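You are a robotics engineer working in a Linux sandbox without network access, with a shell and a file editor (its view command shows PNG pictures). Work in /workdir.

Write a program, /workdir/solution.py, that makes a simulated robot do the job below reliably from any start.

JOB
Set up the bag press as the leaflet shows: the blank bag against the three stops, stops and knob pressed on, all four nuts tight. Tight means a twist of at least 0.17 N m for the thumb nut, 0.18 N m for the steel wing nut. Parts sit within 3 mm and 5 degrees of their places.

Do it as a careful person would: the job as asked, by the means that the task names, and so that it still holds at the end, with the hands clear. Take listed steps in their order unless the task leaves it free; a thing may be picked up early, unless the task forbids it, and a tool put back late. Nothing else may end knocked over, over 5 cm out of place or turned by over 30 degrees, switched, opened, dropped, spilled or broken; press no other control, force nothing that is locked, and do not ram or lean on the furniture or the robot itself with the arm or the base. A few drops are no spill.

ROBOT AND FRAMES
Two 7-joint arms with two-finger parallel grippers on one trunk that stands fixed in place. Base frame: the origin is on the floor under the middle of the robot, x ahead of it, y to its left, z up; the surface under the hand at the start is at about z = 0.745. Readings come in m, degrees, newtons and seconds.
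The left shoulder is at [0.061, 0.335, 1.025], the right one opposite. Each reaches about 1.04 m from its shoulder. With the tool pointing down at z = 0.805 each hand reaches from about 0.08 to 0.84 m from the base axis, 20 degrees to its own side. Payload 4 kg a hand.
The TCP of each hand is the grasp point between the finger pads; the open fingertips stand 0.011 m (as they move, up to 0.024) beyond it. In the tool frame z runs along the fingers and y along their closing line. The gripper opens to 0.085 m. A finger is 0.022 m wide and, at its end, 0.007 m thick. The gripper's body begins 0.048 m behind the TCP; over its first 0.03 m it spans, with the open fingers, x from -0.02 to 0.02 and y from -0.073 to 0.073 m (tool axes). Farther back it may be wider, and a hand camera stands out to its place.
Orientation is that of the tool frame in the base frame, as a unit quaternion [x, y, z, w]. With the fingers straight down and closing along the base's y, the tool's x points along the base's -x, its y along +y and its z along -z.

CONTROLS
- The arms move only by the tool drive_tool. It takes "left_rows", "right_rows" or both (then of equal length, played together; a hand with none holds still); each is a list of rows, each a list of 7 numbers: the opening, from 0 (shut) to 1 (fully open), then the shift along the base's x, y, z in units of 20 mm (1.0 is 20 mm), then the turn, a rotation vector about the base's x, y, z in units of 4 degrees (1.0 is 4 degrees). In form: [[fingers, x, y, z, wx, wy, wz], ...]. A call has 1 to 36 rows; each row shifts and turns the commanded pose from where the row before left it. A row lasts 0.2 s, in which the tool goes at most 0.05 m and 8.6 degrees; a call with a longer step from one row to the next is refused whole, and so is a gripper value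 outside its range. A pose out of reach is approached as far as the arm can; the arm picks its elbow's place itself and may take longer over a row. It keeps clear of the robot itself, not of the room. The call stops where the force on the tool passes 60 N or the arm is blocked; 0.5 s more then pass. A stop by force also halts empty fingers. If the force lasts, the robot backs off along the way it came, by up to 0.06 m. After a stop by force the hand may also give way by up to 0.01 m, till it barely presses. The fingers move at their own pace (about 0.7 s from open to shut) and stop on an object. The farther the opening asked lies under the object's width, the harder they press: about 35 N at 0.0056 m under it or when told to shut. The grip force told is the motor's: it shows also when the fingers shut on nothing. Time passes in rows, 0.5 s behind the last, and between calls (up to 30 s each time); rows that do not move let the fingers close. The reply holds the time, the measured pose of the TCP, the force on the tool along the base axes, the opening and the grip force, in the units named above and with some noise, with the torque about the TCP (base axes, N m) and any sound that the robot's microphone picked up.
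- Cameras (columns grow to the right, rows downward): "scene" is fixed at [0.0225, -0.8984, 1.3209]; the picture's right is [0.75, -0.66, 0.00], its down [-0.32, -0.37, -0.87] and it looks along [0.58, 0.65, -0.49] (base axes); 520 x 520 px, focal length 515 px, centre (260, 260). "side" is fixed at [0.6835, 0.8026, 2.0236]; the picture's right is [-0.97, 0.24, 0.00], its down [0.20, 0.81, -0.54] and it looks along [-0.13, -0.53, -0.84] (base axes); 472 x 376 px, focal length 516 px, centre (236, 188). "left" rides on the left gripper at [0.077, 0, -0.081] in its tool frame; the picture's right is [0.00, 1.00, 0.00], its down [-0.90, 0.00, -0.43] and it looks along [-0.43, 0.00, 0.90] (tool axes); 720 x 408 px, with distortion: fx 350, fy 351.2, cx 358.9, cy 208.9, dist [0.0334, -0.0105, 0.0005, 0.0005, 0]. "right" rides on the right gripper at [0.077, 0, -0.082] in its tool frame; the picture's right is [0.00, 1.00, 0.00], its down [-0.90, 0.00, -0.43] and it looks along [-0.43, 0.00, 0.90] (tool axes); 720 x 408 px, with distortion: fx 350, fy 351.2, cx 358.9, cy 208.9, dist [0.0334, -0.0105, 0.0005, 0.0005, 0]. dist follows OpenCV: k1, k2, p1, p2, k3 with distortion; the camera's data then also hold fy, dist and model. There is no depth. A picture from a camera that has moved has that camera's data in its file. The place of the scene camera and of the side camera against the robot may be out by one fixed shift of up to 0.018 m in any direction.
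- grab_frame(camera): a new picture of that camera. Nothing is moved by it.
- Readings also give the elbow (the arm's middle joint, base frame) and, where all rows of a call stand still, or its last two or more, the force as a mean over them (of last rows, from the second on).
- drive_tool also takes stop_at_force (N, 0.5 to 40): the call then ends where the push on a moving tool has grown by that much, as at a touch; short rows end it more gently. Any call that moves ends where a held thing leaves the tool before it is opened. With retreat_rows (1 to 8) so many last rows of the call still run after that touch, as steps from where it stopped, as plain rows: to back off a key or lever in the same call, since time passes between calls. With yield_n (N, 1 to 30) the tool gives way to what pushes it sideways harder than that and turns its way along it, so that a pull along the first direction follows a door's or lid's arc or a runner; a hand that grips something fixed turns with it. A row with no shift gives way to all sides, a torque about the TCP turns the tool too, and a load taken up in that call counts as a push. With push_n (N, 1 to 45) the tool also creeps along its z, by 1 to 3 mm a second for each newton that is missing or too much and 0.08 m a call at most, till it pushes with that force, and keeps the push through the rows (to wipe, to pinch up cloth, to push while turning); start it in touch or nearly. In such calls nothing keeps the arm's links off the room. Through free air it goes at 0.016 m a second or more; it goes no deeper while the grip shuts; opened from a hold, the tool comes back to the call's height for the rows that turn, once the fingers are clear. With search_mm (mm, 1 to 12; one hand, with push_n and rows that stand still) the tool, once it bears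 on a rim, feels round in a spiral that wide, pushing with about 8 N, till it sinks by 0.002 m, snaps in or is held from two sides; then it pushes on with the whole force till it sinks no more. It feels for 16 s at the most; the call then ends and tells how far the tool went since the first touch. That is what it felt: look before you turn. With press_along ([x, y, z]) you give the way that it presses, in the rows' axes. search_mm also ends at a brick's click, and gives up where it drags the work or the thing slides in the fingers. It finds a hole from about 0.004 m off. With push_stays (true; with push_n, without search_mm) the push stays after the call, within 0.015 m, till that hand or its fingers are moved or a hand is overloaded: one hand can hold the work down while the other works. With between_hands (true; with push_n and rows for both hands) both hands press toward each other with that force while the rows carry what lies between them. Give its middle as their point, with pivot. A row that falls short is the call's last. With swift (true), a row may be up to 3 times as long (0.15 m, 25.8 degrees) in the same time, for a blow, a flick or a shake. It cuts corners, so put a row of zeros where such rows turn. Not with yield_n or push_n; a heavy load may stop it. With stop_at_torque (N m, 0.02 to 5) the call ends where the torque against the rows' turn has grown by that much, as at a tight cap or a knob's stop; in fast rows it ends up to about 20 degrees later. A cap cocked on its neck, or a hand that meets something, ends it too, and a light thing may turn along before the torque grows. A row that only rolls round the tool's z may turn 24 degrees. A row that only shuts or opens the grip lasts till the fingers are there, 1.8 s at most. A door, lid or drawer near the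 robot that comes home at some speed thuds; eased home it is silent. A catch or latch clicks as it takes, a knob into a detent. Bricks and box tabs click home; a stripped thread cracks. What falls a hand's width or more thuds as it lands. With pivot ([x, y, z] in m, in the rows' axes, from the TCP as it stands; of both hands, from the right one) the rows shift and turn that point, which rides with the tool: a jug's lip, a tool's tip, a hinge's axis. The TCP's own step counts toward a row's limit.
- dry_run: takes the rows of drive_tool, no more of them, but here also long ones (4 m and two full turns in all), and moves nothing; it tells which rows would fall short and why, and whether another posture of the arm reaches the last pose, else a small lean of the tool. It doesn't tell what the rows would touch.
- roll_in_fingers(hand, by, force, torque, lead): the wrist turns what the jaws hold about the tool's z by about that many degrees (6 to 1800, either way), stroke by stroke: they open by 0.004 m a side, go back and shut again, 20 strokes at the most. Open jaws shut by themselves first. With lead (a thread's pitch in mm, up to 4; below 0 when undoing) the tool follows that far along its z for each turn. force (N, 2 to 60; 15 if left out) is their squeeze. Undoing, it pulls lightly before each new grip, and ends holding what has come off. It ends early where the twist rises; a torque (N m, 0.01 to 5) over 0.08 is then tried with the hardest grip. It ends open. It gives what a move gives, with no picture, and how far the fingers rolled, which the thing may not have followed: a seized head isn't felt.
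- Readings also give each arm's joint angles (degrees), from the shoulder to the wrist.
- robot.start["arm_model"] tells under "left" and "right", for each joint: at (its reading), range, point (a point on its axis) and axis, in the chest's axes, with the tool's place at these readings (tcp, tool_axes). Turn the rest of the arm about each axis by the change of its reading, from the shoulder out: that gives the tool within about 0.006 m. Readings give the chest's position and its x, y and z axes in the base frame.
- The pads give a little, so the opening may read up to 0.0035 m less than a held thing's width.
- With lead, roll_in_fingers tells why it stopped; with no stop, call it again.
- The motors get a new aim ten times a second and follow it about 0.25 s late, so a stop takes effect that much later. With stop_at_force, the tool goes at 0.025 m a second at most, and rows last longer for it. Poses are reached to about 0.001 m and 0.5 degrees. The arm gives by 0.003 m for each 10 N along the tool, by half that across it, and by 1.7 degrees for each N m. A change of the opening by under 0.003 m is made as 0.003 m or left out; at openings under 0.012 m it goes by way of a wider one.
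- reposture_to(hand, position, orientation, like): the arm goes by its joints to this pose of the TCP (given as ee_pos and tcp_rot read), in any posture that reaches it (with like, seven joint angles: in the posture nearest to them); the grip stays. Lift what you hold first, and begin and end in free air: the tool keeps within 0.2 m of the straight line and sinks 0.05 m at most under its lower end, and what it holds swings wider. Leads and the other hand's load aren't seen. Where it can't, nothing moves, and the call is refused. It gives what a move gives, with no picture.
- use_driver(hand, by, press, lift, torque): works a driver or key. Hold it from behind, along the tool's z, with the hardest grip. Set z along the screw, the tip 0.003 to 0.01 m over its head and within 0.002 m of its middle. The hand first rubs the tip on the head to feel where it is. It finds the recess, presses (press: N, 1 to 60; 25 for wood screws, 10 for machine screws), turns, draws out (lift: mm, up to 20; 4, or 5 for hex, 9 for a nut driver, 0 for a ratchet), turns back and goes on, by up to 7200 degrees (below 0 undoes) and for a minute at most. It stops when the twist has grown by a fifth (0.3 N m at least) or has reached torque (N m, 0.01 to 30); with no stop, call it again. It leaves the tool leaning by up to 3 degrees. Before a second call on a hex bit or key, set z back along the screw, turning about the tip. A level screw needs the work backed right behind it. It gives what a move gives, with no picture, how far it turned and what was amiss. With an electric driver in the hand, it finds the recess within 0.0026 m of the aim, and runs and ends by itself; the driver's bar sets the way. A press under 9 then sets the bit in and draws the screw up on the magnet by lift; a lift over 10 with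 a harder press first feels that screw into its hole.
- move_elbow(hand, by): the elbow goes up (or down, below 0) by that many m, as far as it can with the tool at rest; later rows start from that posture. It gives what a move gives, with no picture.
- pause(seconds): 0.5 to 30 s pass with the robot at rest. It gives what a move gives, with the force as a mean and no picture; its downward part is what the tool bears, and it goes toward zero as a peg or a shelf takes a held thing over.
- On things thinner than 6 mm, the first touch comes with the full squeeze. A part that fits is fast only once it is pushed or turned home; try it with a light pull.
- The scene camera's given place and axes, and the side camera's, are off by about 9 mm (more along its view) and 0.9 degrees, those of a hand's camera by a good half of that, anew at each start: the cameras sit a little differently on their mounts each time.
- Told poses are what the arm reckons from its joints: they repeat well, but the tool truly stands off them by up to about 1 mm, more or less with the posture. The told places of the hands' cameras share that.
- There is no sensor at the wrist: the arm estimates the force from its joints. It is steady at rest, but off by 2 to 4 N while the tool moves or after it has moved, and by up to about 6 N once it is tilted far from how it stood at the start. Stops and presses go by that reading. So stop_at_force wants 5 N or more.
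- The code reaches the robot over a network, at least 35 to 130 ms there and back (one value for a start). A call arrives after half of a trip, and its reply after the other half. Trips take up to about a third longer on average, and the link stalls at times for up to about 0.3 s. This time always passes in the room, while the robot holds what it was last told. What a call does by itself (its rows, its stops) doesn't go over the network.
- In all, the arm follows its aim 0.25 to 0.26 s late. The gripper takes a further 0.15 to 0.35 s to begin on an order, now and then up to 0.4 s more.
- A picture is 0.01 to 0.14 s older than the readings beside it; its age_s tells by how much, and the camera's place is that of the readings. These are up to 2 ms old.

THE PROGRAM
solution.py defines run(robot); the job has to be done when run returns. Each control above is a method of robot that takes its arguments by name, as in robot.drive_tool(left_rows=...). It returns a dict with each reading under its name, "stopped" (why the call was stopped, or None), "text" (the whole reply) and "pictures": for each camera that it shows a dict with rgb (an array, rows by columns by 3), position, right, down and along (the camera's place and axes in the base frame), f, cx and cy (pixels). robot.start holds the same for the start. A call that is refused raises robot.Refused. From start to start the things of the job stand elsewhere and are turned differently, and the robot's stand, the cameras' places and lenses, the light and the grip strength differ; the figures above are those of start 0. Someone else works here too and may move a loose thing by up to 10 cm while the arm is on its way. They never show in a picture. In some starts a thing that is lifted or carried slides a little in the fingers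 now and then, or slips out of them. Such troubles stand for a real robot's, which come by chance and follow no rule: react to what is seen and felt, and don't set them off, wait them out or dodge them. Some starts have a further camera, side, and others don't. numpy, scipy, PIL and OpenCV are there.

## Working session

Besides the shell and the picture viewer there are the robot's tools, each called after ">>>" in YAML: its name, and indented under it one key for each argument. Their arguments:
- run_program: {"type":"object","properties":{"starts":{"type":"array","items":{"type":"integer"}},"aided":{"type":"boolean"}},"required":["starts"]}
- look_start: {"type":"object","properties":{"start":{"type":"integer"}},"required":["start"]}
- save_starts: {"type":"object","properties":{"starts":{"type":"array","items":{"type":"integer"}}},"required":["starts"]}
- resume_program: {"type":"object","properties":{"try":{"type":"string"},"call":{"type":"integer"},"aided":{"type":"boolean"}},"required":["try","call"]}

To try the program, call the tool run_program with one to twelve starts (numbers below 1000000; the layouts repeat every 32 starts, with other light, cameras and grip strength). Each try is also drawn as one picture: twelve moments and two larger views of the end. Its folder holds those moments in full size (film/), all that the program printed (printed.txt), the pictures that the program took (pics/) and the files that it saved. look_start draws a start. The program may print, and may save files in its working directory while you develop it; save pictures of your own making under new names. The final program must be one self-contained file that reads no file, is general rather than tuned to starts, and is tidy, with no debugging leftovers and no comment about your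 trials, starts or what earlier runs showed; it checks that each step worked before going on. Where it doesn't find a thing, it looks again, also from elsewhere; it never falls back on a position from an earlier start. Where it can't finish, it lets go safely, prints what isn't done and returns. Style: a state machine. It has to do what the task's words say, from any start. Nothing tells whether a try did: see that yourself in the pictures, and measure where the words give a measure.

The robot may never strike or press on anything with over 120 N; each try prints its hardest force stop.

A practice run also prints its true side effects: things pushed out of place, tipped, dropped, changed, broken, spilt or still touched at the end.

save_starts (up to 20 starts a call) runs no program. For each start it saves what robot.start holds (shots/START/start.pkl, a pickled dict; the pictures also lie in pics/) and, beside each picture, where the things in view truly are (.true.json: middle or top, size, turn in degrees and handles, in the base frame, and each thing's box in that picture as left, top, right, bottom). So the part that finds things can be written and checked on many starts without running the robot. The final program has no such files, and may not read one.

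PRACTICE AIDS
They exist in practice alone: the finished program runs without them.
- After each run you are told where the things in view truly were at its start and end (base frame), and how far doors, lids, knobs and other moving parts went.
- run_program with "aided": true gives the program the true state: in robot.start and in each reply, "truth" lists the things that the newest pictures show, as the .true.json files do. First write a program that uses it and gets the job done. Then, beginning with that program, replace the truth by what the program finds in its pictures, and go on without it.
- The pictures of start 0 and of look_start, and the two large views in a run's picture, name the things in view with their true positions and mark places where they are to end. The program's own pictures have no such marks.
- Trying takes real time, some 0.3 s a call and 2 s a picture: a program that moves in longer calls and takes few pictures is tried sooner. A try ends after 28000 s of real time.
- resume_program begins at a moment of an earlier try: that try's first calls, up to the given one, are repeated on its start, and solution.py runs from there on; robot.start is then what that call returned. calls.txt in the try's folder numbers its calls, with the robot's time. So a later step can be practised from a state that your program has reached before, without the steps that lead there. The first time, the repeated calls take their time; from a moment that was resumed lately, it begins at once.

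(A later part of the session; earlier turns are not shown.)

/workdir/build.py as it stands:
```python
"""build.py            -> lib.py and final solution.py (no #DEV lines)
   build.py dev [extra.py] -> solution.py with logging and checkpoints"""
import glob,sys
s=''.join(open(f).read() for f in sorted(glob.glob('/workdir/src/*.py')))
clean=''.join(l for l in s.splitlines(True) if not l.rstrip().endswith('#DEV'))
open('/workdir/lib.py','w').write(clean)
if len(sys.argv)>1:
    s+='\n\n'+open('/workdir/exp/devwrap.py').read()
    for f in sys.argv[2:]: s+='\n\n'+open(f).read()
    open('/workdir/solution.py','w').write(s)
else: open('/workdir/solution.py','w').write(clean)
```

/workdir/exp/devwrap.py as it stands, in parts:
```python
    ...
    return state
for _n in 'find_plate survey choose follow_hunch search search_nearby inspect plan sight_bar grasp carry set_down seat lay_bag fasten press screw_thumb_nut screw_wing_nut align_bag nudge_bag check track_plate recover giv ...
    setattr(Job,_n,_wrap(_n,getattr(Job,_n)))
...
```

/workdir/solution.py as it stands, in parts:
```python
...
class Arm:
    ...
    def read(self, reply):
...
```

```bash
cd /workdir && sed -i "s/nudge_bag check track_plate/nudge_bag check recheck_bag track_plate/" exp/devwrap.py && echo '{"real":4800,"troubles":14}' > tmp/conf.json && python3 build.py dev && python3 -c "import ast;ast.parse(open('solution.py').read())" && sed -n 297,427p src/h_job.py
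```

```text
        if self.step.searches == len(SEARCH_YAWS):
            return self.give_up
        yaw = SEARCH_YAWS[self.step.searches]
        self.step.searches += 1
        return self.look_for(self.step.kind, {arm: [(x * -arm.outward[1], y, yaw * arm.outward[1]) for x, y in SEARCH_SPOTS] for arm in self.arms})

    def next_transfer(self, arms):
        world, thing, step, goal = self.world, self.thing, self.step, self.goal
        if step.kind is BAG:
            goal = goal @ Pose((3 * MM, -51.5 * MM, 59 * MM), turn(X, 90))
        if thing.kind is not step.kind or thing is self.obstacle:
            transfer = plan_moving_aside(world, arms, thing)
        elif thing.kind is WING_NUT and abs(thing.pose.R[2, 1]) > 0.92:
            transfer = plan_righting(world, arms, thing)
        else:
            transfer = plan_transfer(world, arms, thing, goal, step.entry, 3 + step.stagings)
        return transfer or plan_rough_transfer(world, arms, thing)

    def inspect(self):
        """Takes a close look at the part, with the hand that is to pick it up."""
        thing, yaw = self.thing, None
        transfer = None if self.at_place(thing) else self.next_transfer(self.favouring(self.arm, 0.3))
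        if transfer and thing.kind in SMALL_KINDS:
            yaw = yaw_and_lean((transfer.start @ transfer.take).R)[0]
        self.use(transfer.arm if transfer else self.nearest_arm(thing.place))
        views = self.look_at(thing.place, 0.15 + thing.shape.radius, yaw, thing, along=thing.telling_line)
        if thing.kind is self.step.kind and self.in_the_way(thing) and self.sight_in_place(views):
            return self.fasten
        place, line = thing.place, thing.telling_line
        there = self.world.spot_again(views, thing)
        log("inspect", thing.kind.name, there and ((thing.place - place) / MM, thing.pose.p, thing.pose.yaw, thing.pose.tilt, thing.rating))  #DEV
        show("inspect", views[0], (thing.shape, thing.pose))  #DEV
        if not there:
            self.lost = thing
            raise Trouble("it is not where it was seen")
        if self.at_place(thing):
            return self.fasten
        return self.plan if np.linalg.norm(thing.place - place) < 0.03 and abs(thing.telling_line @ line) > 0.8 else self.choose

    def plan(self):
        """Plans the part's next transfer; if no hand gets at it, its nearest neighbour is to be moved first."""
        thing = self.thing
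        self.transfer = self.next_transfer(self.favouring(self.arm, 2))
        if not self.transfer:
            self.obstacle = self.world.nearest_obstacle(thing)
            raise Trouble(f"no hand can take the {thing.kind.name}")
        log_transfer(self.transfer)  #DEV
        self.use(self.transfer.arm)
        return self.sight_bar if thing.kind is SCREEN and self.transfer.final else self.grasp

    def sight_bar(self):
        """The screen will hide the bar from the hand that carries it, so that hand looks at the bar first."""
        transfer, bar = self.transfer, self.world.one(BAR)
        views = self.look_at(bar.place, 0.2, yaw_and_lean((transfer.goal @ transfer.hold).R)[0])
        transfer.goal = self.sight_base(views) @ transfer.goal
        return self.grasp

    # ------------------------------------------------------------ states: moving a part

    def grasp(self):
        """Makes sure from just above that the part is still there, takes it and lifts it."""
        arm, thing, transfer = self.arm, self.thing, self.transfer
        tool = transfer.start @ transfer.take
        back = way_out(tool)
        self.go(tool.shifted(0.035 * back), transfer.first_opening)
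        views = self.world.dress([arm.look()], thing)
        seen = fit(views, thing.shape, transfer.start, (2, 2, 0.02, 0.02, 0.02, 1), (6, 4, 3, 2))
        log("pregrasp", (seen(thing.shape.centre) - thing.place) / MM, rotation_vector(seen.R @ transfer.start.R.T), edge_support(views, thing.shape, seen), edge_score(views, thing.shape, seen))  #DEV
        show("pregrasp", views[0], (thing.shape, seen))  #DEV
        if thing.kind is not BAG:
            if edge_score(views, thing.shape, seen) < 0.35:
                raise Trouble("it has been moved")
            tool = seen @ transfer.take
        if not (arm.move(tool.shifted(0.03 * back)) and arm.move(tool, pace=0.005, stop_at_force=12)):
            raise Trouble("the fingers met something on their way down")
        arm.set_opening(0 if transfer.rough else max(0, transfer.width - 8 * MM))
        log("gripped", arm.opening, transfer.width, (arm.pose.inv @ tool).p / MM)  #DEV
        if transfer.rough:
            transfer.width = max(arm.opening, 8 * MM)
        if not transfer.width - 4.5 * MM < arm.opening < max(transfer.width + 2.5 * MM, transfer.first_opening - 7.5 * MM):
            raise Trouble("the fingers did not shut on it")
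        thing.in_hand = Pose((arm.pose.inv @ tool).p * (1, 0, 1)) @ transfer.hold.inv
        self.holding = True
        for any_arm in self.arms:
            any_arm.news = ""
        arm.move(arm.aim.raised(0.045), pace=0.012)
        self.check_hold()
        return self.carry

    def sight_held(self, view):
        """Finds how the part sits in the fingers: as it was taken, unless the picture clearly shows that it slid."""
        thing = self.thing
        expected, axes = view.hand @ thing.in_hand, view.hand.R
        pose = fit([view], thing.shape, expected, (1, 0.05, 0.02, 0.02, 0.1, 0.02), (5, 3, 2, 2), axes)
        starts = [expected.turned(turn(axes[:, 1], angle), view.hand.p).shifted(-drop * Z) for angle in (-8, 0, 8) for drop in (0, 4 * MM)]
        slid = max((fit([view], thing.shape, start, (5, 0.05, 5, 0.05, 10, 0.05), (10, 6, 4, 3, 2, 2), axes) for start in starts),
                   key=lambda it: edge_score([view], thing.shape, it))
        scores = [edge_score([view], thing.shape, it) for it in (pose, slid)]
        log("held", *[(axes.T @ (it(thing.shape.centre) - expected(thing.shape.centre)) / MM, axes.T @ rotation_vector(it.R @ expected.R.T)) for it in (pose, slid)], scores)  #DEV
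        clearly = scores[1] > scores[0] + 0.1 + 0.2 * ramp(distance(slid, pose), 4 * MM, 1.5 * MM)
        thing.in_hand = view.hand.inv @ (slid if clearly else pose)
        show("held", view, (thing.shape, view.hand @ thing.in_hand))  #DEV
        if max(scores) < 0.25 or clearly and np.linalg.norm(rotation_vector(slid.R @ expected.R.T)) > 9:
            raise Trouble("it has twisted in the fingers")

    def carry(self):
        """Brings the part near its target, and looks at both."""
        arm, thing, transfer, step = self.arm, self.thing, self.transfer, self.step
        self.target = transfer.goal
        above = (self.target @ thing.in_hand.inv).raised(0.018 + step.entry * transfer.final)
        blind = thing.kind in (BAG, SCREEN) or not transfer.final
        base = self.world.one(step.base)
        self.go(above if blind else hover_pose(self.world, arm, thing, above, base.pose((step.pins or base.shape).points)))
        self.check_hold()
        if thing.kind is BAG:
            return self.lay_bag
        view = arm.look()
        if not transfer.rough:
            self.sight_held(view)
        if not transfer.final:
            step.stagings += 1
            return self.set_down
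        thing.pose = view.hand @ thing.in_hand
        if not blind:
            self.target = self.sight_base([view]) @ self.target
        return self.seat

    def set_down(self):
        """Lowers the part onto the mat, for a new grip or for the other hand."""
        tool = self.target @ self.thing.in_hand.inv
        self.go(tool.raised(0.015))
```

>>> run_program:
  starts: [276,277,279,285,286,287,288]

```text
start 276: the program ran to its end; ended at 1684 s after 823 calls; force stops 0; side effects: none; picture: runs/039_start276/film.png
truly, at the start (base frame, m): screen rest middle [0.332, -0.391, 0.765], turned -38.0 degrees; screen rest middle [0.322, -0.166, 0.765], turned 116.0 degrees; hinge block middle [0.577, -0.203, 0.764], turned 116.0 degrees; hinge block middle [0.466, -0.109, 0.764], turned 84.0 degrees; hinge bar middle [0.588, 0.382, 0.776], turned -90.0 degrees; hinge keeper middle [0.65, -0.361, 0.758], turned -54.0 degrees; hinge keeper middle [0.564, -0.135, 0.758], turned -111.0 degrees; flat paper bag middle [0.654, 0.39, 0.815], turned -90.0 degrees; small printing screen middle [0.404, 0.448, 0.768], turned -97.0 degrees; clamp jaw middle [0.479, -0.282, 0.759], turned -90.0 degrees; clamp jaw middle [0.479, -0.344, 0.759], turned -90.0 degrees; small squeegee middle [0.742, -0.243, 0.787], turned 26.0 degrees; register stop middle [0.364, -0.119, 0.763], turned 134.0 degrees; register stop middle [0.372, -0.231, 0.763], turned 61.0 degrees; register stop middle [0.323, -0.269, 0.763], turned -140.0 degrees; thumb nut middle [0.406, -0.121, 0.762], turned -12.0 degrees
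truly, at the end (base frame, m): screen rest middle [0.4, -0.013, 0.783], turned -91.0 degrees; screen rest middle [0.401, 0.153, 0.783], turned -90.0 degrees; hinge block middle [0.614, -0.048, 0.782], turned -91.0 degrees; hinge block middle [0.615, 0.188, 0.782], turned -90.0 degrees; hinge bar middle [0.589, 0.07, 0.794], turned -90.0 degrees; hinge keeper middle [0.614, -0.048, 0.797], turned -91.0 degrees; hinge keeper middle [0.615, 0.187, 0.797], turned -90.0 degrees; flat paper bag middle [0.495, 0.05, 0.773], turned -90.0 degrees; small printing screen middle [0.496, 0.071, 0.789], turned -90.0 degrees; clamp jaw middle [0.593, 0.125, 0.795], turned -90.0 degrees; clamp jaw middle [0.593, 0.015, 0.795], turned -91.0 degrees; small squeegee middle [0.358, 0.07, 0.807], turned 90.0 degrees; register stop middle [0.497, 0.205, 0.781], turned 128.0 degrees; register stop middle [0.428, 0.192, 0.781], turned 156.0 degrees; register stop middle [0.427, -0.052, 0.781], turned 16.0 degrees; thumb nut middle [0.618, 0.188, 0.81], turned -51.0 degrees
The bag press is set up.
left 0 t 1684 real 2160 calls 823

start 277: the program ran to its end; ended at 1553 s after 808 calls; force stops 0; side effects: none; picture: runs/039_start277/film.png
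truly, at the start (base frame, m): screen rest middle [0.386, -0.6, 0.765], turned -120.0 degrees; screen rest middle [0.457, -0.431, 0.765], turned -8.0 degrees; hinge block middle [0.56, -0.345, 0.764], turned -90.0 degrees; hinge block middle [0.503, -0.343, 0.764], turned -5.0 degrees; hinge bar middle [0.573, 0.278, 0.776], turned 90.0 degrees; hinge keeper middle [0.612, -0.588, 0.758], turned 63.0 degrees; hinge keeper middle [0.651, -0.531, 0.758], turned -85.0 degrees; flat paper bag middle [0.654, 0.19, 0.815], turned -90.0 degrees; small printing screen middle [0.414, 0.214, 0.768], turned -107.0 degrees; clamp jaw middle [0.479, -0.482, 0.759], turned -90.0 degrees; clamp jaw middle [0.479, -0.544, 0.759], turned -90.0 degrees; small squeegee middle [0.729, -0.465, 0.787], turned 31.0 degrees; register stop middle [0.339, -0.341, 0.763], turned 107.0 degrees; register stop middle [0.34, -0.394, 0.763], turned -154.0 degrees; register stop middle [0.323, -0.458, 0.763], turned 113.0 degrees; thumb nut middle [0.378, -0.325, 0.762], turned -96.0 degrees
truly, at the end (base frame, m): screen rest middle [0.4, -0.213, 0.783], turned -90.0 degrees; screen rest middle [0.401, -0.047, 0.783], turned -90.0 degrees; hinge block middle [0.615, -0.012, 0.782], turned -91.0 degrees; hinge block middle [0.614, -0.249, 0.782], turned -90.0 degrees; hinge bar middle [0.589, -0.131, 0.794], turned -90.0 degrees; hinge keeper middle [0.615, -0.012, 0.797], turned -90.0 degrees; hinge keeper middle [0.615, -0.249, 0.797], turned -90.0 degrees; flat paper bag middle [0.495, -0.149, 0.773], turned -90.0 degrees; small printing screen middle [0.496, -0.13, 0.789], turned -90.0 degrees; clamp jaw middle [0.593, -0.076, 0.795], turned -92.0 degrees; clamp jaw middle [0.592, -0.185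, 0.795], turned -91.0 degrees; small squeegee middle [0.358, -0.128, 0.807], turned 90.0 degrees; register stop middle [0.497, 0.005, 0.781], turned 164.0 degrees; register stop middle [0.428, -0.008, 0.781], turned -71.0 degrees; register stop middle [0.427, -0.252, 0.781], turned 109.0 degrees; thumb nut middle [0.618, -0.012, 0.81], turned -16.0 degrees
keeper: it has been moved
The bag press is set up.
left 0 t 1553 real 2007 calls 808

start 279: the program ran to its end; ended at 1937 s after 933 calls; force stops 0; side effects: none; picture: runs/039_start279/film.png
truly, at the start (base frame, m): screen rest middle [0.829, -0.552, 0.765], turned 175.0 degrees; screen rest middle [0.774, -0.332, 0.765], turned -148.0 degrees; hinge block middle [0.638, -0.388, 0.764], turned 53.0 degrees; hinge block middle [0.899, -0.428, 0.764], turned 127.0 degrees; hinge bar middle [0.738, 0.182, 0.776], turned -90.0 degrees; hinge keeper middle [0.758, -0.442, 0.758], turned -176.0 degrees; hinge keeper middle [0.744, -0.562, 0.758], turned 36.0 degrees; flat paper bag middle [0.804, 0.19, 0.815], turned -90.0 degrees; small printing screen middle [0.595, 0.182, 0.768], turned -90.0 degrees; clamp jaw middle [0.629, -0.482, 0.759], turned -90.0 degrees; clamp jaw middle [0.629, -0.544, 0.759], turned -90.0 degrees; small squeegee middle [0.881, -0.484, 0.787], turned 173.0 degrees; register stop middle [0.487, -0.364, 0.763], turned -70.0 degrees; register stop middle [0.47, -0.433, 0.763], turned -15.0 degrees; register stop middle [0.471, -0.513, 0.763], turned 7.0 degrees; thumb nut middle [0.567, -0.345, 0.762], turned -90.0 degrees
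truly, at the end (base frame, m): screen rest middle [0.551, -0.213, 0.783], turned -90.0 degrees; screen rest middle [0.551, -0.047, 0.783], turned -90.0 degrees; hinge block middle [0.765, -0.012, 0.782], turned -91.0 degrees; hinge block middle [0.765, -0.249, 0.782], turned -88.0 degrees; hinge bar middle [0.739, -0.13, 0.794], turned -90.0 degrees; hinge keeper middle [0.765, -0.012, 0.797], turned -92.0 degrees; hinge keeper middle [0.765, -0.248, 0.797], turned -90.0 degrees; flat paper bag middle [0.645, -0.149, 0.773], turned -90.0 degrees; small printing screen middle [0.646, -0.129, 0.789], turned -90.0 degrees; clamp jaw middle [0.743, -0.076, 0.795], turned -91.0 degrees; clamp jaw middle [0.742, -0.186, 0.795], turned -90.0 degrees; small squeegee middle [0.509, -0.129, 0.807], turned -90.0 degrees; register stop middle [0.647, 0.005, 0.781], turned 30.0 degrees; register stop middle [0.578, -0.008, 0.781], turned 113.0 degrees; register stop middle [0.578, -0.252, 0.781], turned 115.0 degrees; thumb nut middle [0.768, -0.248, 0.81], turned -71.0 degrees
hinge block: no hand can take the hinge block
thumb nut: it has been moved
The bag press is set up.
left 0 t 1937 real 2401 calls 933

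start 285: the program ran to its end; ended at 1654 s after 835 calls; force stops 0; side effects: none; picture: runs/039_start285/film.png
truly, at the start (base frame, m): screen rest middle [0.441, -0.493, 0.765], turned 73.0 degrees; screen rest middle [0.666, -0.206, 0.765], turned -91.0 degrees; hinge block middle [0.596, -0.487, 0.764], turned -132.0 degrees; hinge block middle [0.585, -0.274, 0.764], turned 19.0 degrees; hinge bar middle [0.638, 0.282, 0.776], turned -90.0 degrees; hinge keeper middle [0.597, -0.361, 0.758], turned -179.0 degrees; hinge keeper middle [0.674, -0.477, 0.758], turned 180.0 degrees; flat paper bag middle [0.704, 0.29, 0.815], turned -90.0 degrees; small printing screen middle [0.477, 0.342, 0.768], turned 15.0 degrees; clamp jaw middle [0.529, -0.382, 0.759], turned -90.0 degrees; clamp jaw middle [0.529, -0.444, 0.759], turned -90.0 degrees; small squeegee middle [0.783, -0.387, 0.787], turned -113.0 degrees; register stop middle [0.374, -0.235, 0.763], turned 171.0 degrees; register stop middle [0.375, -0.296, 0.763], turned 122.0 degrees; register stop middle [0.383, -0.364, 0.763], turned -152.0 degrees; thumb nut middle [0.467, -0.245, 0.762], turned -90.0 degrees
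truly, at the end (base frame, m): screen rest middle [0.45, -0.112, 0.783], turned -90.0 degrees; screen rest middle [0.45, 0.054, 0.783], turned -90.0 degrees; hinge block middle [0.664, -0.148, 0.782], turned -90.0 degrees; hinge block middle [0.665, 0.089, 0.782], turned -90.0 degrees; hinge bar middle [0.638, -0.03, 0.794], turned -90.0 degrees; hinge keeper middle [0.665, 0.089, 0.797], turned -90.0 degrees; hinge keeper middle [0.664, -0.147, 0.797], turned -90.0 degrees; flat paper bag middle [0.545, -0.049, 0.773], turned -90.0 degrees; small printing screen middle [0.545, -0.029, 0.789], turned -91.0 degrees; clamp jaw middle [0.643, 0.024, 0.795], turned -90.0 degrees; clamp jaw middle [0.642, -0.085, 0.795], turned -89.0 degrees; small squeegee middle [0.407, -0.031, 0.807], turned -90.0 degrees; register stop middle [0.546, 0.105, 0.781], turned 83.0 degrees; register stop middle [0.477, 0.092, 0.781], turned -142.0 degrees; register stop middle [0.477, -0.152, 0.781], turned -161.0 degrees; thumb nut middle [0.667, 0.088, 0.811], turned -56.0 degrees
hinge bar: it does not go down
The bag press is set up.
left 0 t 1654 real 2279 calls 835

start 286: the program ran to its end; ended at 1578 s after 854 calls; force stops 0; side effects: none; picture: runs/039_start286/film.png
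truly, at the start (base frame, m): screen rest middle [0.483, -0.562, 0.762], turned 95.0 degrees; screen rest middle [0.424, -0.377, 0.765], turned 4.0 degrees; hinge block middle [0.51, -0.295, 0.764], turned -90.0 degrees; hinge block middle [0.666, -0.432, 0.764], turned 7.0 degrees; hinge bar middle [0.538, 0.232, 0.776], turned -90.0 degrees; hinge keeper middle [0.54, -0.351, 0.758], turned -7.0 degrees; hinge keeper middle [0.572, -0.504, 0.758], turned -38.0 degrees; flat paper bag middle [0.604, 0.24, 0.815], turned -90.0 degrees; small printing screen middle [0.374, 0.217, 0.768], turned -151.0 degrees; clamp jaw middle [0.429, -0.432, 0.759], turned -90.0 degrees; clamp jaw middle [0.429, -0.494, 0.759], turned -90.0 degrees; small squeegee middle [0.597, -0.39, 0.789], turned -90.0 degrees; register stop middle [0.272, -0.324, 0.763], turned -168.0 degrees; register stop middle [0.31, -0.357, 0.763], turned -90.0 degrees; register stop middle [0.277, -0.379, 0.763], turned -62.0 degrees; thumb nut middle [0.367, -0.295, 0.762], turned -90.0 degrees
truly, at the end (base frame, m): screen rest middle [0.35, -0.163, 0.783], turned -90.0 degrees; screen rest middle [0.35, 0.004, 0.783], turned -90.0 degrees; hinge block middle [0.564, 0.039, 0.782], turned -91.0 degrees; hinge block middle [0.564, -0.197, 0.782], turned -90.0 degrees; hinge bar middle [0.538, -0.078, 0.794], turned -90.0 degrees; hinge keeper middle [0.564, 0.039, 0.797], turned -90.0 degrees; hinge keeper middle [0.564, -0.197, 0.797], turned -90.0 degrees; flat paper bag middle [0.452, -0.11, 0.773], turned -83.0 degrees; small printing screen middle [0.445, -0.077, 0.789], turned -90.0 degrees; clamp jaw middle [0.542, -0.023, 0.795], turned -91.0 degrees; clamp jaw middle [0.542, -0.133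, 0.795], turned -90.0 degrees; small squeegee middle [0.308, -0.078, 0.807], turned 90.0 degrees; register stop middle [0.377, 0.042, 0.781], turned -13.0 degrees; register stop middle [0.446, 0.056, 0.781], turned -38.0 degrees; register stop middle [0.377, -0.202, 0.781], turned -47.0 degrees; thumb nut middle [0.567, 0.039, 0.81], turned 79.0 degrees
wing nut: it slipped out of the fingers
wing nut: it slipped out of the fingers
The bag press is set up.
left 0 t 1578 real 2001 calls 854

start 287: the program ran to its end; ended at 680 s after 318 calls; force stops 0; side effects: none; picture: runs/039_start287/film.png
truly, at the start (base frame, m): screen rest middle [0.312, -0.103, 0.765], turned 104.0 degrees; screen rest middle [0.695, -0.357, 0.765], turned -149.0 degrees; hinge block middle [0.518, -0.258, 0.764], turned 175.0 degrees; hinge block middle [0.549, -0.374, 0.764], turned 151.0 degrees; hinge bar middle [0.595, 0.274, 0.776], turned -86.0 degrees; hinge keeper middle [0.541, -0.466, 0.758], turned -161.0 degrees; hinge keeper middle [0.661, -0.465, 0.758], turned 115.0 degrees; flat paper bag middle [0.654, 0.29, 0.815], turned -90.0 degrees; small printing screen middle [0.433, 0.322, 0.768], turned -1.0 degrees; clamp jaw middle [0.479, -0.382, 0.759], turned -90.0 degrees; clamp jaw middle [0.479, -0.444, 0.759], turned -90.0 degrees; small squeegee middle [0.405, -0.545, 0.754], turned -168.0 degrees; register stop middle [0.312, -0.263, 0.763], turned -78.0 degrees; register stop middle [0.339, -0.299, 0.763], turned -179.0 degrees; register stop middle [0.344, -0.385, 0.763], turned 82.0 degrees; thumb nut middle [0.417, -0.245, 0.762], turned -90.0 degrees
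truly, at the end (base frame, m): screen rest middle [0.401, 0.053, 0.783], turned -90.0 degrees; screen rest middle [0.4, -0.113, 0.783], turned -90.0 degrees; hinge block middle [0.615, 0.088, 0.782], turned -90.0 degrees; hinge block middle [0.615, -0.148, 0.782], turned -90.0 degrees; hinge bar middle [0.595, 0.274, 0.776], turned -86.0 degrees; hinge keeper middle [0.541, -0.466, 0.758], turned -161.0 degrees; hinge keeper middle [0.661, -0.465, 0.758], turned 115.0 degrees; flat paper bag middle [0.654, 0.29, 0.815], turned -90.0 degrees; small printing screen middle [0.433, 0.322, 0.768], turned -1.0 degrees; clamp jaw middle [0.479, -0.382, 0.759], turned -90.0 degrees; clamp jaw middle [0.479, -0.444, 0.759], turned -90.0 degrees; small squeegee middle [0.405, -0.545, 0.754], turned -168.0 degrees; register stop middle [0.497, 0.105, 0.781], turned 68.0 degrees; register stop middle [0.428, 0.092, 0.781], turned -27.0 degrees; register stop middle [0.428, -0.152, 0.781], turned 162.0 degrees; thumb nut middle [0.417, -0.245, 0.762], turned -90.0 degrees
rest: it has been moved
hinge bar: it has been moved
hinge bar: it has been moved
hinge bar: it has been moved
hinge bar: it has been moved
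hinge bar: it has been moved
hinge bar: it has been moved
hinge bar: it has been moved
hinge bar: it has been moved
Not done: hinge bar, keeper, keeper, thumb nut, thumb nut, bag, screen, jaw, jaw, wing nut, wing nut, knob, squeegee
left 13 t 680 real 902 calls 318

start 288: the program ran to its end; ended at 1811 s after 870 calls; force stops 1, the hardest at 60 N; side effects: none; picture: runs/039_start288/film.png
truly, at the start (base frame, m): screen rest middle [0.611, -0.254, 0.765], turned 60.0 degrees; screen rest middle [0.49, -0.466, 0.765], turned -176.0 degrees; hinge block middle [0.827, -0.33, 0.764], turned 106.0 degrees; hinge block middle [0.693, -0.301, 0.764], turned 83.0 degrees; hinge bar middle [0.688, 0.282, 0.776], turned -90.0 degrees; hinge keeper middle [0.814, -0.412, 0.758], turned 20.0 degrees; hinge keeper middle [0.66, -0.431, 0.758], turned -90.0 degrees; flat paper bag middle [0.754, 0.29, 0.815], turned -90.0 degrees; small printing screen middle [0.523, 0.371, 0.768], turned 98.0 degrees; clamp jaw middle [0.579, -0.382, 0.759], turned -90.0 degrees; clamp jaw middle [0.579, -0.444, 0.759], turned -90.0 degrees; small squeegee middle [0.729, -0.536, 0.759], turned -147.0 degrees; register stop middle [0.417, -0.273, 0.763], turned -64.0 degrees; register stop middle [0.42, -0.334, 0.763], turned 60.0 degrees; register stop middle [0.5, -0.412, 0.763], turned -141.0 degrees; thumb nut middle [0.517, -0.245, 0.762], turned -90.0 degrees
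truly, at the end (base frame, m): screen rest middle [0.5, 0.053, 0.783], turned -90.0 degrees; screen rest middle [0.5, -0.113, 0.783], turned -90.0 degrees; hinge block middle [0.715, -0.148, 0.782], turned -90.0 degrees; hinge block middle [0.716, 0.088, 0.782], turned -90.0 degrees; hinge bar middle [0.69, -0.03, 0.794], turned -90.0 degrees; hinge keeper middle [0.715, -0.148, 0.797], turned -90.0 degrees; hinge keeper middle [0.715, 0.088, 0.797], turned -90.0 degrees; flat paper bag middle [0.596, -0.049, 0.773], turned -90.0 degrees; small printing screen middle [0.596, -0.03, 0.789], turned -90.0 degrees; clamp jaw middle [0.693, 0.025, 0.795], turned -89.0 degrees; clamp jaw middle [0.693, -0.085, 0.795], turned -90.0 degrees; small squeegee middle [0.458, -0.029, 0.807], turned 91.0 degrees; register stop middle [0.597, 0.105, 0.781], turned -118.0 degrees; register stop middle [0.528, 0.092, 0.781], turned 124.0 degrees; register stop middle [0.528, -0.152, 0.781], turned -71.0 degrees; thumb nut middle [0.718, 0.088, 0.81], turned -136.0 degrees
wing nut: the fingers did not shut on it
squeegee: the arm found no way
The bag press is set up.
left 0 t 1811 real 2212 calls 870
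```

```bash
cd /workdir && grep -n "hinge bar" runs/039_start287/log.txt | head -30; awk '/^choose hinge bar/{f=1} f' runs/039_start287/log.txt | head -50; head -40 runs/039_start287/log.txt
```

```text
12:      hinge bar [-306.2 97.5 4.3] -85.9 0.272 0.953
190:choose hinge bar #245 t426 v39 right
191:inspect hinge bar #245 t426 v39 right
193:   inspect hinge bar ([0.14 0.494 -0.352] [0.596 0.275 0.754] -85.8 0.51 0.967)
194:plan hinge bar #251 t441 v40 left
196:grasp hinge bar #251 t441 v40 left
199:recover hinge bar #253 t449 v41 left
200:choose hinge bar #255 t452 v41 left
201:inspect hinge bar #255 t452 v41 left
202:   inspect hinge bar ([0.096 0.088 -0.043] [0.596 0.275 0.754] -85.8 0.57 0.99)
203:plan hinge bar #259 t459 v42 left
205:grasp hinge bar #259 t459 v42 left
208:recover hinge bar #261 t481 v43 left
209:choose hinge bar #263 t483 v43 left
210:track_plate hinge bar #263 t483 v43 left
212:choose hinge bar #267 t487 v43 left
213:inspect hinge bar #267 t487 v43 left
214:   inspect hinge bar ([0.07 -0.047 0.341] [0.596 0.275 0.754] -85.7 0.778 0.992)
215:plan hinge bar #271 t495 v44 left
217:grasp hinge bar #271 t495 v44 left
220:recover hinge bar #273 t516 v45 left
221:choose hinge bar #275 t519 v45 left
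222:inspect hinge bar #275 t519 v45 left
223:   inspect hinge bar ([-0.05 0.08 -0.273] [0.596 0.275 0.754] -85.8 0.556 1.002)
224:plan hinge bar #279 t526 v46 left
226:grasp hinge bar #279 t526 v46 left
229:recover hinge bar #281 t547 v47 left
230:choose hinge bar #283 t550 v47 left
231:inspect hinge bar #283 t550 v47 left
232:   inspect hinge bar ([-0.229 0.016 -0.126] [0.596 0.275 0.754] -85.8 0.539 1.014)
choose hinge bar #245 t426 v39 right
inspect hinge bar #245 t426 v39 right
   move_elbow 0.022
   inspect hinge bar ([0.14 0.494 -0.352] [0.596 0.275 0.754] -85.8 0.51 0.967)
plan hinge bar #251 t441 v40 left
   transfer left ROUGH 2.1 w 5.7 pick [0.608 0.329 0.804] -15.0 [0 -0 0] put [0.529 0.037 0.823] -15.0 [0 -0 0]
grasp hinge bar #251 t441 v40 left
   pregrasp [0 0 0] [0 0 0] (0 0) 0
   TROUBLE it has been moved
recover hinge bar #253 t449 v41 left
choose hinge bar #255 t452 v41 left
inspect hinge bar #255 t452 v41 left
   inspect hinge bar ([0.096 0.088 -0.043] [0.596 0.275 0.754] -85.8 0.57 0.99)
plan hinge bar #259 t459 v42 left
   transfer left ROUGH 2.1 w 5.7 pick [0.608 0.329 0.804] -15.0 [0 -0 0] put [0.529 0.037 0.823] -15.0 [0 -0 0]
grasp hinge bar #259 t459 v42 left
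   pregrasp [0 0 0] [0 0 0] (0 0) 0
   TROUBLE it has been moved
recover hinge bar #261 t481 v43 left
choose hinge bar #263 t483 v43 left
track_plate hinge bar #263 t483 v43 left
   plate [-0.269 2.2 0] 0.027 (1.054)
choose hinge bar #267 t487 v43 left
inspect hinge bar #267 t487 v43 left
   inspect hinge bar ([0.07 -0.047 0.341] [0.596 0.275 0.754] -85.7 0.778 0.992)
plan hinge bar #271 t495 v44 left
   transfer left ROUGH 2.1 w 5.7 pick [0.608 0.329 0.805] -15.0 [-0 -0 0] put [0.529 0.039 0.824] -15.0 [-0 -0 0]
grasp hinge bar #271 t495 v44 left
   pregrasp [0 0 0] [0 0 0] (0 0) 0
   TROUBLE it has been moved
recover hinge bar #273 t516 v45 left
choose hinge bar #275 t519 v45 left
inspect hinge bar #275 t519 v45 left
   inspect hinge bar ([-0.05 0.08 -0.273] [0.596 0.275 0.754] -85.8 0.556 1.002)
plan hinge bar #279 t526 v46 left
   transfer left ROUGH 2.1 w 5.7 pick [0.608 0.329 0.804] -15.0 [0 -0 0] put [0.529 0.039 0.823] -15.0 [0 -0 0]
grasp hinge bar #279 t526 v46 left
   pregrasp [-0.009 0.126 0] [0 0 -0.008] (0.3 1) 0.075
   TROUBLE it has been moved
recover hinge bar #281 t547 v47 left
choose hinge bar #283 t550 v47 left
inspect hinge bar #283 t550 v47 left
   inspect hinge bar ([-0.229 0.016 -0.126] [0.596 0.275 0.754] -85.8 0.539 1.014)
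plan hinge bar #287 t557 v48 left
   transfer left ROUGH 2.1 w 5.7 pick [0.608 0.329 0.804] -15.0 [0 -0 0] put [0.529 0.039 0.823] -15.0 [0 -0 0]
grasp hinge bar #287 t557 v48 left
   pregrasp [0 0 0] [0 0 0] (0 0) 0
   TROUBLE it has been moved
recover hinge bar #289 t578 v49 left
choose hinge bar #291 t580 v49 left
find_plate stop #0 t0 v1 
   reposture_to None
   reposture_to None
survey stop #4 t16 v1 
      plate's pins [-6.5 17.8 20.1] -90.1 0 0
      leaflet's easel [38.9 282.1 113.1] -90.0 0.141 0
      bag's stand [-321.6 159.6 -7.5] -90.1 0 0
      bag [-321.8 156.2 43.0] -90.1 93.4 0.846
      screen [-354.3 -64.4 -4.2] -1.189 0.303 0.9
      squeegee [504.7 -87.1 -9.7] 11.6 91.8 0.7
      holder [309.3 151.1 -9.3] 89.9 0.104 1.245
      hinge bar [-306.2 97.5 4.3] -85.9 0.272 0.953
      knob [429.4 -122.6 -5.0] 4.0 0.497 1.138
      jaw [351.5 -16.6 -13.1] -90.5 12.4 1.272
      jaw [413.6 -16.7 -13.1] -90.4 13.0 1.222
      thumb nut [214.9 -78.7 -10.2] 1.48 0.595 1.291
      hinge block [227.9 22.3 -7.7] 174.9 0.229 1.332
      hinge block [343.6 53.2 -7.9] 150.7 0.403 1.28
      keeper [434.3 165.0 -13.9] 114.8 1.301 1.338
      stop [233.0 -183.5 -9.0] 0.329 0.021 1.114
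      keeper [435.4 45.0 -13.6] -160.8 0.416 1.386
      stop [354.5 -151.6 -9.7] 1.259 1.174 1.118
      stop [268.6 -156.6 -9.8] -1.444 0.494 1.082
      wing nut [337.6 -78.6 -6.6] 89.7 0.063 1.215
      rest [326.6 199.4 -7.7] -149.9 0.504 1.109
      wing nut [411.5 -78.7 -7.0] 90.0 0.806 1.175
   plate [0.496 -0.031 0.772] -90.1 hunches ((0.861 white [-543.7 -203.0]) (0.549 yellow [264.7 -95.4]) (0.521 white [460.5 371.4]) (0.118 white [80.3 -191.7]) (0.295 white [-462.0 376.1]) (0.257 white [72.6 -22.2]) (0.51 white [-188.2 -199.5]) (-0.147 white [-128.3 -111.0]) (0.008 white [374.3 -210.8]) (-0.178 white [144.3 145.9]) (-0.077 white [57.7 -134.7]) (-0.161 white [-472.4 308.6]))
choose stop #37 t78 v1 right
follow_hunch stop #37 t78 v1 right
   hunch [0.293 0.513 0.753] None
choose stop #42 t117 v1 left
follow_hunch stop #42 t117 v1 left
   hunch [0.4 -0.296 0.762] (thumb nut 1.306)
choose stop #47 t124 v1 right
follow_hunch stop #47 t124 v1 right
   hunch [0.866 -0.492 0.762] None
choose stop #51 t131 v1 right
follow_hunch stop #51 t131 v1 right
   hunch [0.296 0.157 0.753] None
choose stop #56 t140 v1 left
```

```bash
cd /workdir && awk '/^choose bag/{f=1} f' runs/039_start286/log.txt | cut -c1-220 | head -220
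```

```text
choose bag #443 t823 v61 right
inspect bag #443 t823 v61 right
   inspect bag ([1.839 1.422 1.364] [0.605 0.24 0.816] -89.9 93.0 1.064)
plan bag #448 t837 v62 left
   transfer left final 0.025 w 4.0 pick [0.601 0.24 0.879] -89.9 [0.068 -3.0 0] put [0.393 -0.102 0.894] -90.1 [0 0 -0]
grasp bag #448 t837 v62 left
   pregrasp [0.288 -0.001 0] [0 0 -0.117] (95.7 125.7) 0.744
   gripped 0.001 0.004 [-0.375 0.197 -0.496]
carry bag #454 t847 v63 left
lay_bag bag #455 t851 v63 left
align_bag bag #459 t862 v63 left
   move_elbow 0.013
   bag [1.519 0.608 -0.018] 0.147 1.306
nudge_bag bag #464 t868 v64 left
   nudged [0.004 4.0 0] [-0.121 -0.132 0.2] -2.8 [1.1 -1.3 0.6]
align_bag bag #468 t876 v64 left
   bag [-0.329 0.598 -0.019] 0.121 1.295
choose screen #472 t879 v65 left
inspect screen #472 t879 v65 left
   inspect screen ([-0.154 -0.227 -0.603] [0.374 0.217 0.752] -151.3 0.266 0.98)
plan screen #476 t886 v66 left
   transfer left final 0.237 w 20.0 pick [0.454 0.26 0.783] -61.3 [0.007 0.266 -0] put [0.445 0.01 0.806] -0.035 [-0 0 0]
sight_bar screen #476 t886 v66 left
   base [-1.191 2.0 0.001] 0.776
grasp screen #480 t891 v67 left
   pregrasp [0.225 0.377 0.002] [0.001 0.005 -0.033] (217.9 297.0) 0.726
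   gripped 0.02 0.02 [0.307 -0.033 0.395]
carry screen #486 t900 v68 left
   held ([0.49 0.021 0] [0 -0.01 0.003]) ([0.49 0.021 0.109] [0 -0.046 0.01]) (0.764 0.764)
seat screen #488 t904 v69 left
   seat [0.27 0.592 -2.2] [-0.229 0.01 -0.197] [0.1 0 -0.6] stopped in row 4 (left hand): the force on the too
fasten screen #498 t919 v69 left
check screen #498 t919 v69 left
   in place [1.067 1.293 -0.863] [-0.156 0.005 -0.266] 0.76 0.397
choose jaw #502 t923 v70 left
inspect jaw #502 t923 v70 left
   inspect jaw ([-0.605 -0.106 -0.062] [0.435 -0.432 0.76] -90.0 13.5 1.329)
plan jaw #507 t932 v71 right
   transfer right final 1.692 w 24.0 pick [0.43 -0.432 0.788] 0.003 [0 -3.5 0] put [0.55 -0.023 0.823] -0.035 [0.006 10.0 -0]
grasp jaw #507 t932 v71 right
   pregrasp [0.082 0.392 0] [-0 0.001 -0.042] (115.8 139.5) 0.813
   gripped 0.024 0.024 [-0.268 -0.862 0.112]
carry jaw #513 t940 v72 right
   held ([0.327 -0.01 -0] [-0 -0.018 -0.001]) ([0.245 -0.011 -0.047] [-0.002 -0.732 -0.004]) (0.734 0.784)
   base [0.52 -0.238 -0] 0.735
seat jaw #515 t944 v74 right
   seat [-0.142 -0.074 0.305] [0.02 0.116 0.264] [0.9 0.8 2.6] stopped in row 15 (right hand): the force on the t
fasten jaw #520 t953 v74 right
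check jaw #520 t953 v74 right
   in place [-0.311 0.039 0.509] [-0.731 -0.741 -0.452] 0.835 0.906
choose jaw #524 t956 v75 right
inspect jaw #524 t956 v75 right
   inspect jaw ([-0.26 -0.083 -0.261] [0.435 -0.494 0.76] -90.2 13.5 1.329)
plan jaw #528 t962 v76 right
   transfer right final 1.692 w 24.0 pick [0.431 -0.494 0.788] -0.15 [-0.009 -3.5 0] put [0.55 -0.133 0.823] -0.035 [0.006 10.0 -0]
grasp jaw #528 t962 v76 right
   pregrasp [-0.078 -0.05 0] [0 0.001 0.082] (117.1 139.5) 0.822
   gripped 0.024 0.024 [-0.023 0.024 -0.275]
carry jaw #534 t971 v77 right
   held ([1.726 -0.011 0.001] [-0 -0.002 -0]) ([1.334 -0.017 1.433] [-0.002 2.7 -0.003]) (0.55 0.787)
   base [-0.382 0.049 0] 0.748
seat jaw #536 t975 v79 right
   seat [0.678 -0.214 0.627] [-0.128 0.027 -0.063] [-0.3 1.7 1.5] stopped in row 15 (right hand): the force on the t
fasten jaw #541 t984 v79 right
check jaw #541 t984 v79 right
   in place [-0.437 0.019 -0.767] [-0.521 -0.302 -0.117] 0.841 0.91
choose wing nut #545 t987 v80 right
inspect wing nut #545 t987 v80 right
   inspect wing nut ([0.06 0.122 0.54] [0.359 -0.436 0.761] 8.0 90.0 0.841)
plan wing nut #549 t992 v81 right
   transfer right STAGE 2.8 w 39.4 pick [0.362 -0.459 0.778] -82.0 [31.7 4.5 -0] put [0.493 -0.317 0.781] -82.0 [-49.5 -7.0 0]
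grasp wing nut #549 t992 v81 right
   pregrasp [0.014 -0.662 -0] [0 -0 0.465] (117.3 162.6) 0.708
   gripped 0.039 0.039 [0.468 0.008 0.719]
   STOPPED stopped in row 4 (right hand): the held thing left the tool
   TROUBLE it slipped out of the fingers
recover wing nut #555 t1002 v82 right
choose wing nut #555 t1002 v82 right
inspect wing nut #555 t1002 v82 right
   inspect wing nut ([3.1 -17.1 -0.676] [0.362 -0.455 0.766] 9.1 117.5 0.945)
plan wing nut #559 t1006 v83 right
   transfer right STAGE 3.9 w 39.4 pick [0.364 -0.471 0.781] -80.9 [2.5 0.402 -0] put [0.5 0.151 0.782] 90.0 [25.0 -0 0]
grasp wing nut #559 t1006 v83 right
   pregrasp [0.145 0.181 -0] [-0 -0 0.093] (78.6 131.6) 0.584
   gripped 0.039 0.039 [-0.171 -0.241 -0.608]
carry wing nut #565 t1020 v84 right
   STOPPED stopped in row 15 (right hand): the held thing left the tool
   go failed True stopped in row 15 (right hand): the held thing left the tool [0.067 0.304 -0.071]
   TROUBLE it slipped out of the fingers
recover wing nut #566 t1024 v84 right
choose wing nut #566 t1024 v84 right
track_plate wing nut #566 t1024 v84 right
   plate [0.657 0.54 0] 0.168 (1.142)
choose wing nut #570 t1027 v84 right
inspect wing nut #570 t1027 v84 right
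   inspect wing nut ([-48.0 -105.8 -23.7] [0.37 -0.26 0.761] 122.9 90.0 1.079)
choose wing nut #574 t1034 v85 right
inspect wing nut #574 t1034 v85 right
   inspect wing nut ([-0.373 -0.117 0.449] [0.398 -0.524 0.761] 4.0 90.0 0.919)
plan wing nut #578 t1045 v86 right
   transfer right STAGE 3.0 w 39.4 pick [0.4 -0.547 0.778] -86.0 [31.9 2.2 -0] put [0.494 -0.317 0.781] -86.0 [-49.9 -3.5 0]
grasp wing nut #578 t1045 v86 right
   pregrasp [-0.097 -0.863 -0] [0 0 -0.516] (118.3 162.6) 0.714
   gripped 0.039 0.039 [0.338 0.6 1.037]
carry wing nut #584 t1056 v87 right
   move_elbow 0.047
   held ([-0.469 -0.017 0] [0 0 -0]) ([-2.3 -0.013 2.2] [0.002 -0.252 -0.002]) (0.527 0.542)
set_down wing nut #587 t1061 v88 right
   set down [-0.122 -0.332 1.04] None
choose wing nut #591 t1066 v88 right
inspect wing nut #591 t1066 v88 right
   inspect wing nut ([0.913 1.651 -2.1] [0.496 -0.33 0.754] 2.9 0 1.18)
plan wing nut #595 t1072 v89 right
   transfer right final 0.626 w 15.0 pick [0.496 -0.33 0.784] 2.9 [0 0 -0] put [0.548 -0.022 0.833] 0.133 [-0 0 0]
grasp wing nut #595 t1072 v89 right
   pregrasp [0.559 0.08 0] [-0 -0 -0.261] (93.8 122.8) 0.745
   gripped 0.015 0.015 [0.556 0.005 0.11]
carry wing nut #601 t1080 v90 right
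   held ([-0.03 0.001 -0] [-0 -0.002 -0]) ([-0.038 -0.026 -0.022] [-0.001 -0.129 -0.001]) (0.651 0.653)
   base [-0.465 -0.765 0] 0.924
seat wing nut #603 t1083 v92 right
   seat [0.851 -0.207 6.7] [0.114 0.117 -0.247] [0.3 1 1.7] stopped in row 10 (right hand): the force on the t
fasten wing nut #608 t1090 v92 right
screw_wing_nut wing nut #608 t1090 v92 right
   strokes right 0 192.6 -127.4 6.7
   move_elbow 0.093
   stroke 6.7 179.9 -112.4 [-0.166 0.242 0.279] [-1 2.1 0.9] [-0.4 0.08 0.15] 
      twist 0.06
   stroke 6.0 102.6 -112.4 [-0.466 1.042 -0.306] [-0.5 1.3 -0.6] [-0.12 0.08 0.16] 
      twist 0.06
   stroke 5.5 102.6 -112.4 [-0.766 1.442 0.794] [0.2 0.6 0.1] [-0.04 0.15 0.04] 
      twist 0.03
   stroke 5.0 102.6 -112.4 [-0.366 0.242 0.194] [-0.9 1.2 0.9] [-0.2 0.13 0.05] 
      twist 0.03
   stroke 4.5 102.6 -112.4 [-0.566 1.542 0.394] [0.4 0.6 -0.5] [0.05 0.13 0.04] 
      twist 0.03
   stroke 4.0 102.6 -112.4 [-0.666 1.542 -0.006] [-0.8 2.1 -0.4] [-0.23 0.1 0.09] 
      twist 0.11
   stroke 3.5 102.6 -112.4 [-0.466 0.742 -0.206] [1 1.2 -0.5] [-0.1 0.26 0.08] 
      twist 0
   stroke 3.0 102.6 -112.4 [-0.266 -0.458 -1.106] [-0.2 1.1 0.8] [-0.18 0.15 -0.03] 
      twist -0.06
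   stroke 2.5 102.6 -112.4 [-0.066 -1.058 -1.306] [0 1.2 0.1] [-0.09 0.05 0.02] 
      twist 0.08
   stroke 1.982 102.6 -112.4 [-0.466 0.042 -0.806] [0.1 1.2 -0.1] [-0.25 -0.02 -0.1] 
      twist 0.03
   stroke 1.482 102.6 -112.4 [-0.266 -0.158 -0.606] [-0.2 0.4 -1.3] [0.01 -0.1 0.02] 
      twist 0.02
   stroke 0.982 102.6 -57.1 [0 0 0] [-0.2 2.2 -0.4] [-0.4 0.07 0.13] stopped in row 21 (right hand): the torque grew by the amoun
      on 0.37 0.02
      on 0.43 0.021
      twist 0.46
   stroke 0.619 151.9 111.9 [0 0 0] [1.8 1.2 -0.6] [-0.2 0.4 0.62] stopped in row 7 (right hand): the torque grew by the amount
      twist 0.48
check wing nut #677 t1241 v92 right
   move_elbow 0.127
   in place [0.937 -0.707 -0.361] [-0.268 -0.007 140.5] 0.719 0.726
choose wing nut #682 t1247 v93 right
inspect wing nut #682 t1247 v93 right
   inspect wing nut ([-0.2 -0.66 0.035] [0.37 -0.261 0.761] 122.5 90.0 1)
plan wing nut #686 t1256 v94 right
   transfer right ROUGH 3.0 w 33.3 pick [0.384 -0.252 0.78] 75.0 [-0 0 0] put [0.499 -0.327 0.78] 75.0 [-0 0 0]
grasp wing nut #686 t1256 v94 right
   pregrasp [-0.027 0.251 -0] [0 0 0.376] (106.6 158.1) 0.662
   gripped 0.018 0.033 [-0.416 -0.101 5.8]
carry wing nut #692 t1266 v95 right
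set_down wing nut #694 t1268 v95 right
   set down [0.21 0.247 0.201] None
choose wing nut #698 t1273 v95 right
inspect wing nut #698 t1273 v95 right
   inspect wing nut ([6.4 -1.858 -0.234] [0.492 -0.338 0.761] 121.8 90.0 0.898)
plan wing nut #702 t1277 v96 right
   transfer right STAGE 5.5 w 38.1 pick [0.504 -0.33 0.777] 31.8 [-5.3 8.5 0] put [0.5 -0.341 0.774] 91.8 [64.0 1.997 -0]
grasp wing nut #702 t1277 v96 right
   pregrasp [0.089 0.263 -0] [0 0 -0.085] (106.7 161.3) 0.65
   gripped 0.038 0.038 [-0.305 -0.002 1.093]
carry wing nut #708 t1287 v97 right
   move_elbow 0.065
   held ([-0.092 -0.005 -0] [0 0.003 -0.001]) ([0.425 -0.003 -0.537] [0.001 0.747 -0.003]) (0.654 0.668)
set_down wing nut #711 t1293 v98 right
   set down [0.506 -0.478 0.739] None
choose wing nut #715 t1298 v98 right
inspect wing nut #715 t1298 v98 right
   inspect wing nut ([0.51 -3.1 -2.4] [0.501 -0.33 0.754] 20.6 0 1.052)
plan wing nut #719 t1302 v99 right
   transfer right final 0.626 w 15.0 pick [0.501 -0.33 0.784] 20.6 [0 -0 0] put [0.548 -0.133 0.833] 0.133 [-0 0 0]
grasp wing nut #719 t1302 v99 right
   pregrasp [0.394 0.096 0] [-0 -0 0.039] (96.9 122.8) 0.77
   gripped 0.015 0.015 [0.519 0.027 0.51]
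carry wing nut #725 t1312 v100 right
   move_elbow 0.026
   held ([-0.544 0.005 -0] [0 -0.001 0]) ([0.066 -0.011 -0.86] [0.001 -0.232 0]) (0.617 0.637)
   base [-0.615 -0.15 0] 0.968
seat wing nut #728 t1316 v102 right
   seat [0.66 -0.063 5.6] [0.115 0.115 0.096] [-0.4 1.6 1.7] stopped in row 10 (right hand): the force on the t
fasten wing nut #733 t1323 v102 right
screw_wing_nut wing nut #733 t1323 v102 right
   strokes right 0 182.5 -137.5 5.6
   stroke 5.6 180.2 -122.5 [0.086 -0.155 0.378] [0.8 1.1 0] [-0.01 0.26 -0.03] 
      twist 0
   stroke 4.9 92.5 -122.5 [-0.114 1.345 1.422] [-0.8 1.7 0.5] [-0.23 0.05 0.08] 
      twist -0.04
   stroke 4.4 92.5 -122.5 [0.086 0.245 0.922] [-1 0.8 -0.3] [-0.08 -0.07 0.05] 
      twist 0.02
   stroke 3.9 92.5 -122.5 [0.186 -0.655 0.522] [0.7 1.6 -1] [-0.2 0.07 0.09] 
      twist 0.01
   stroke 3.4 92.5 -122.5 [0.186 -0.655 -0.078] [0.8 1.6 -0.8] [-0.1 -0.05 0.02] 
      twist 0.01
   stroke 2.9 92.5 -122.5 [0.186 -0.655 0.022] [1.9 1.2 1.3] [-0.17 0.35 0.03] 
      twist 0
   stroke 2.4 92.5 -122.5 [0.286 -0.755 0.222] [-0.7 2.4 -0.8] [-0.36 -0.01 0.03] 
      twist 0.01
   stroke 1.855 92.5 -122.5 [0.186 -0.255 0.122] [-0.7 0.8 -0.2] [-0.09 0.04 0.03] 
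      twist 0.02
   stroke 1.355 92.5 -122.5 [0.186 -0.155 0.222] [0 1.2 -0.6] [-0.12 0.12 0] 
      twist 0.02
   stroke 0.855 92.5 -122.5 [0.086 0.345 0.422] [1.3 2.2 -1.8] [-0.39 0.17 0.05] 
      twist 0.05
   stroke 0.355 92.5 -122.5 [-0.014 -0.155 0.022] [-1.3 1.6 -0.2] [-0.26 -0.14 0] 
      twist 0.03
```

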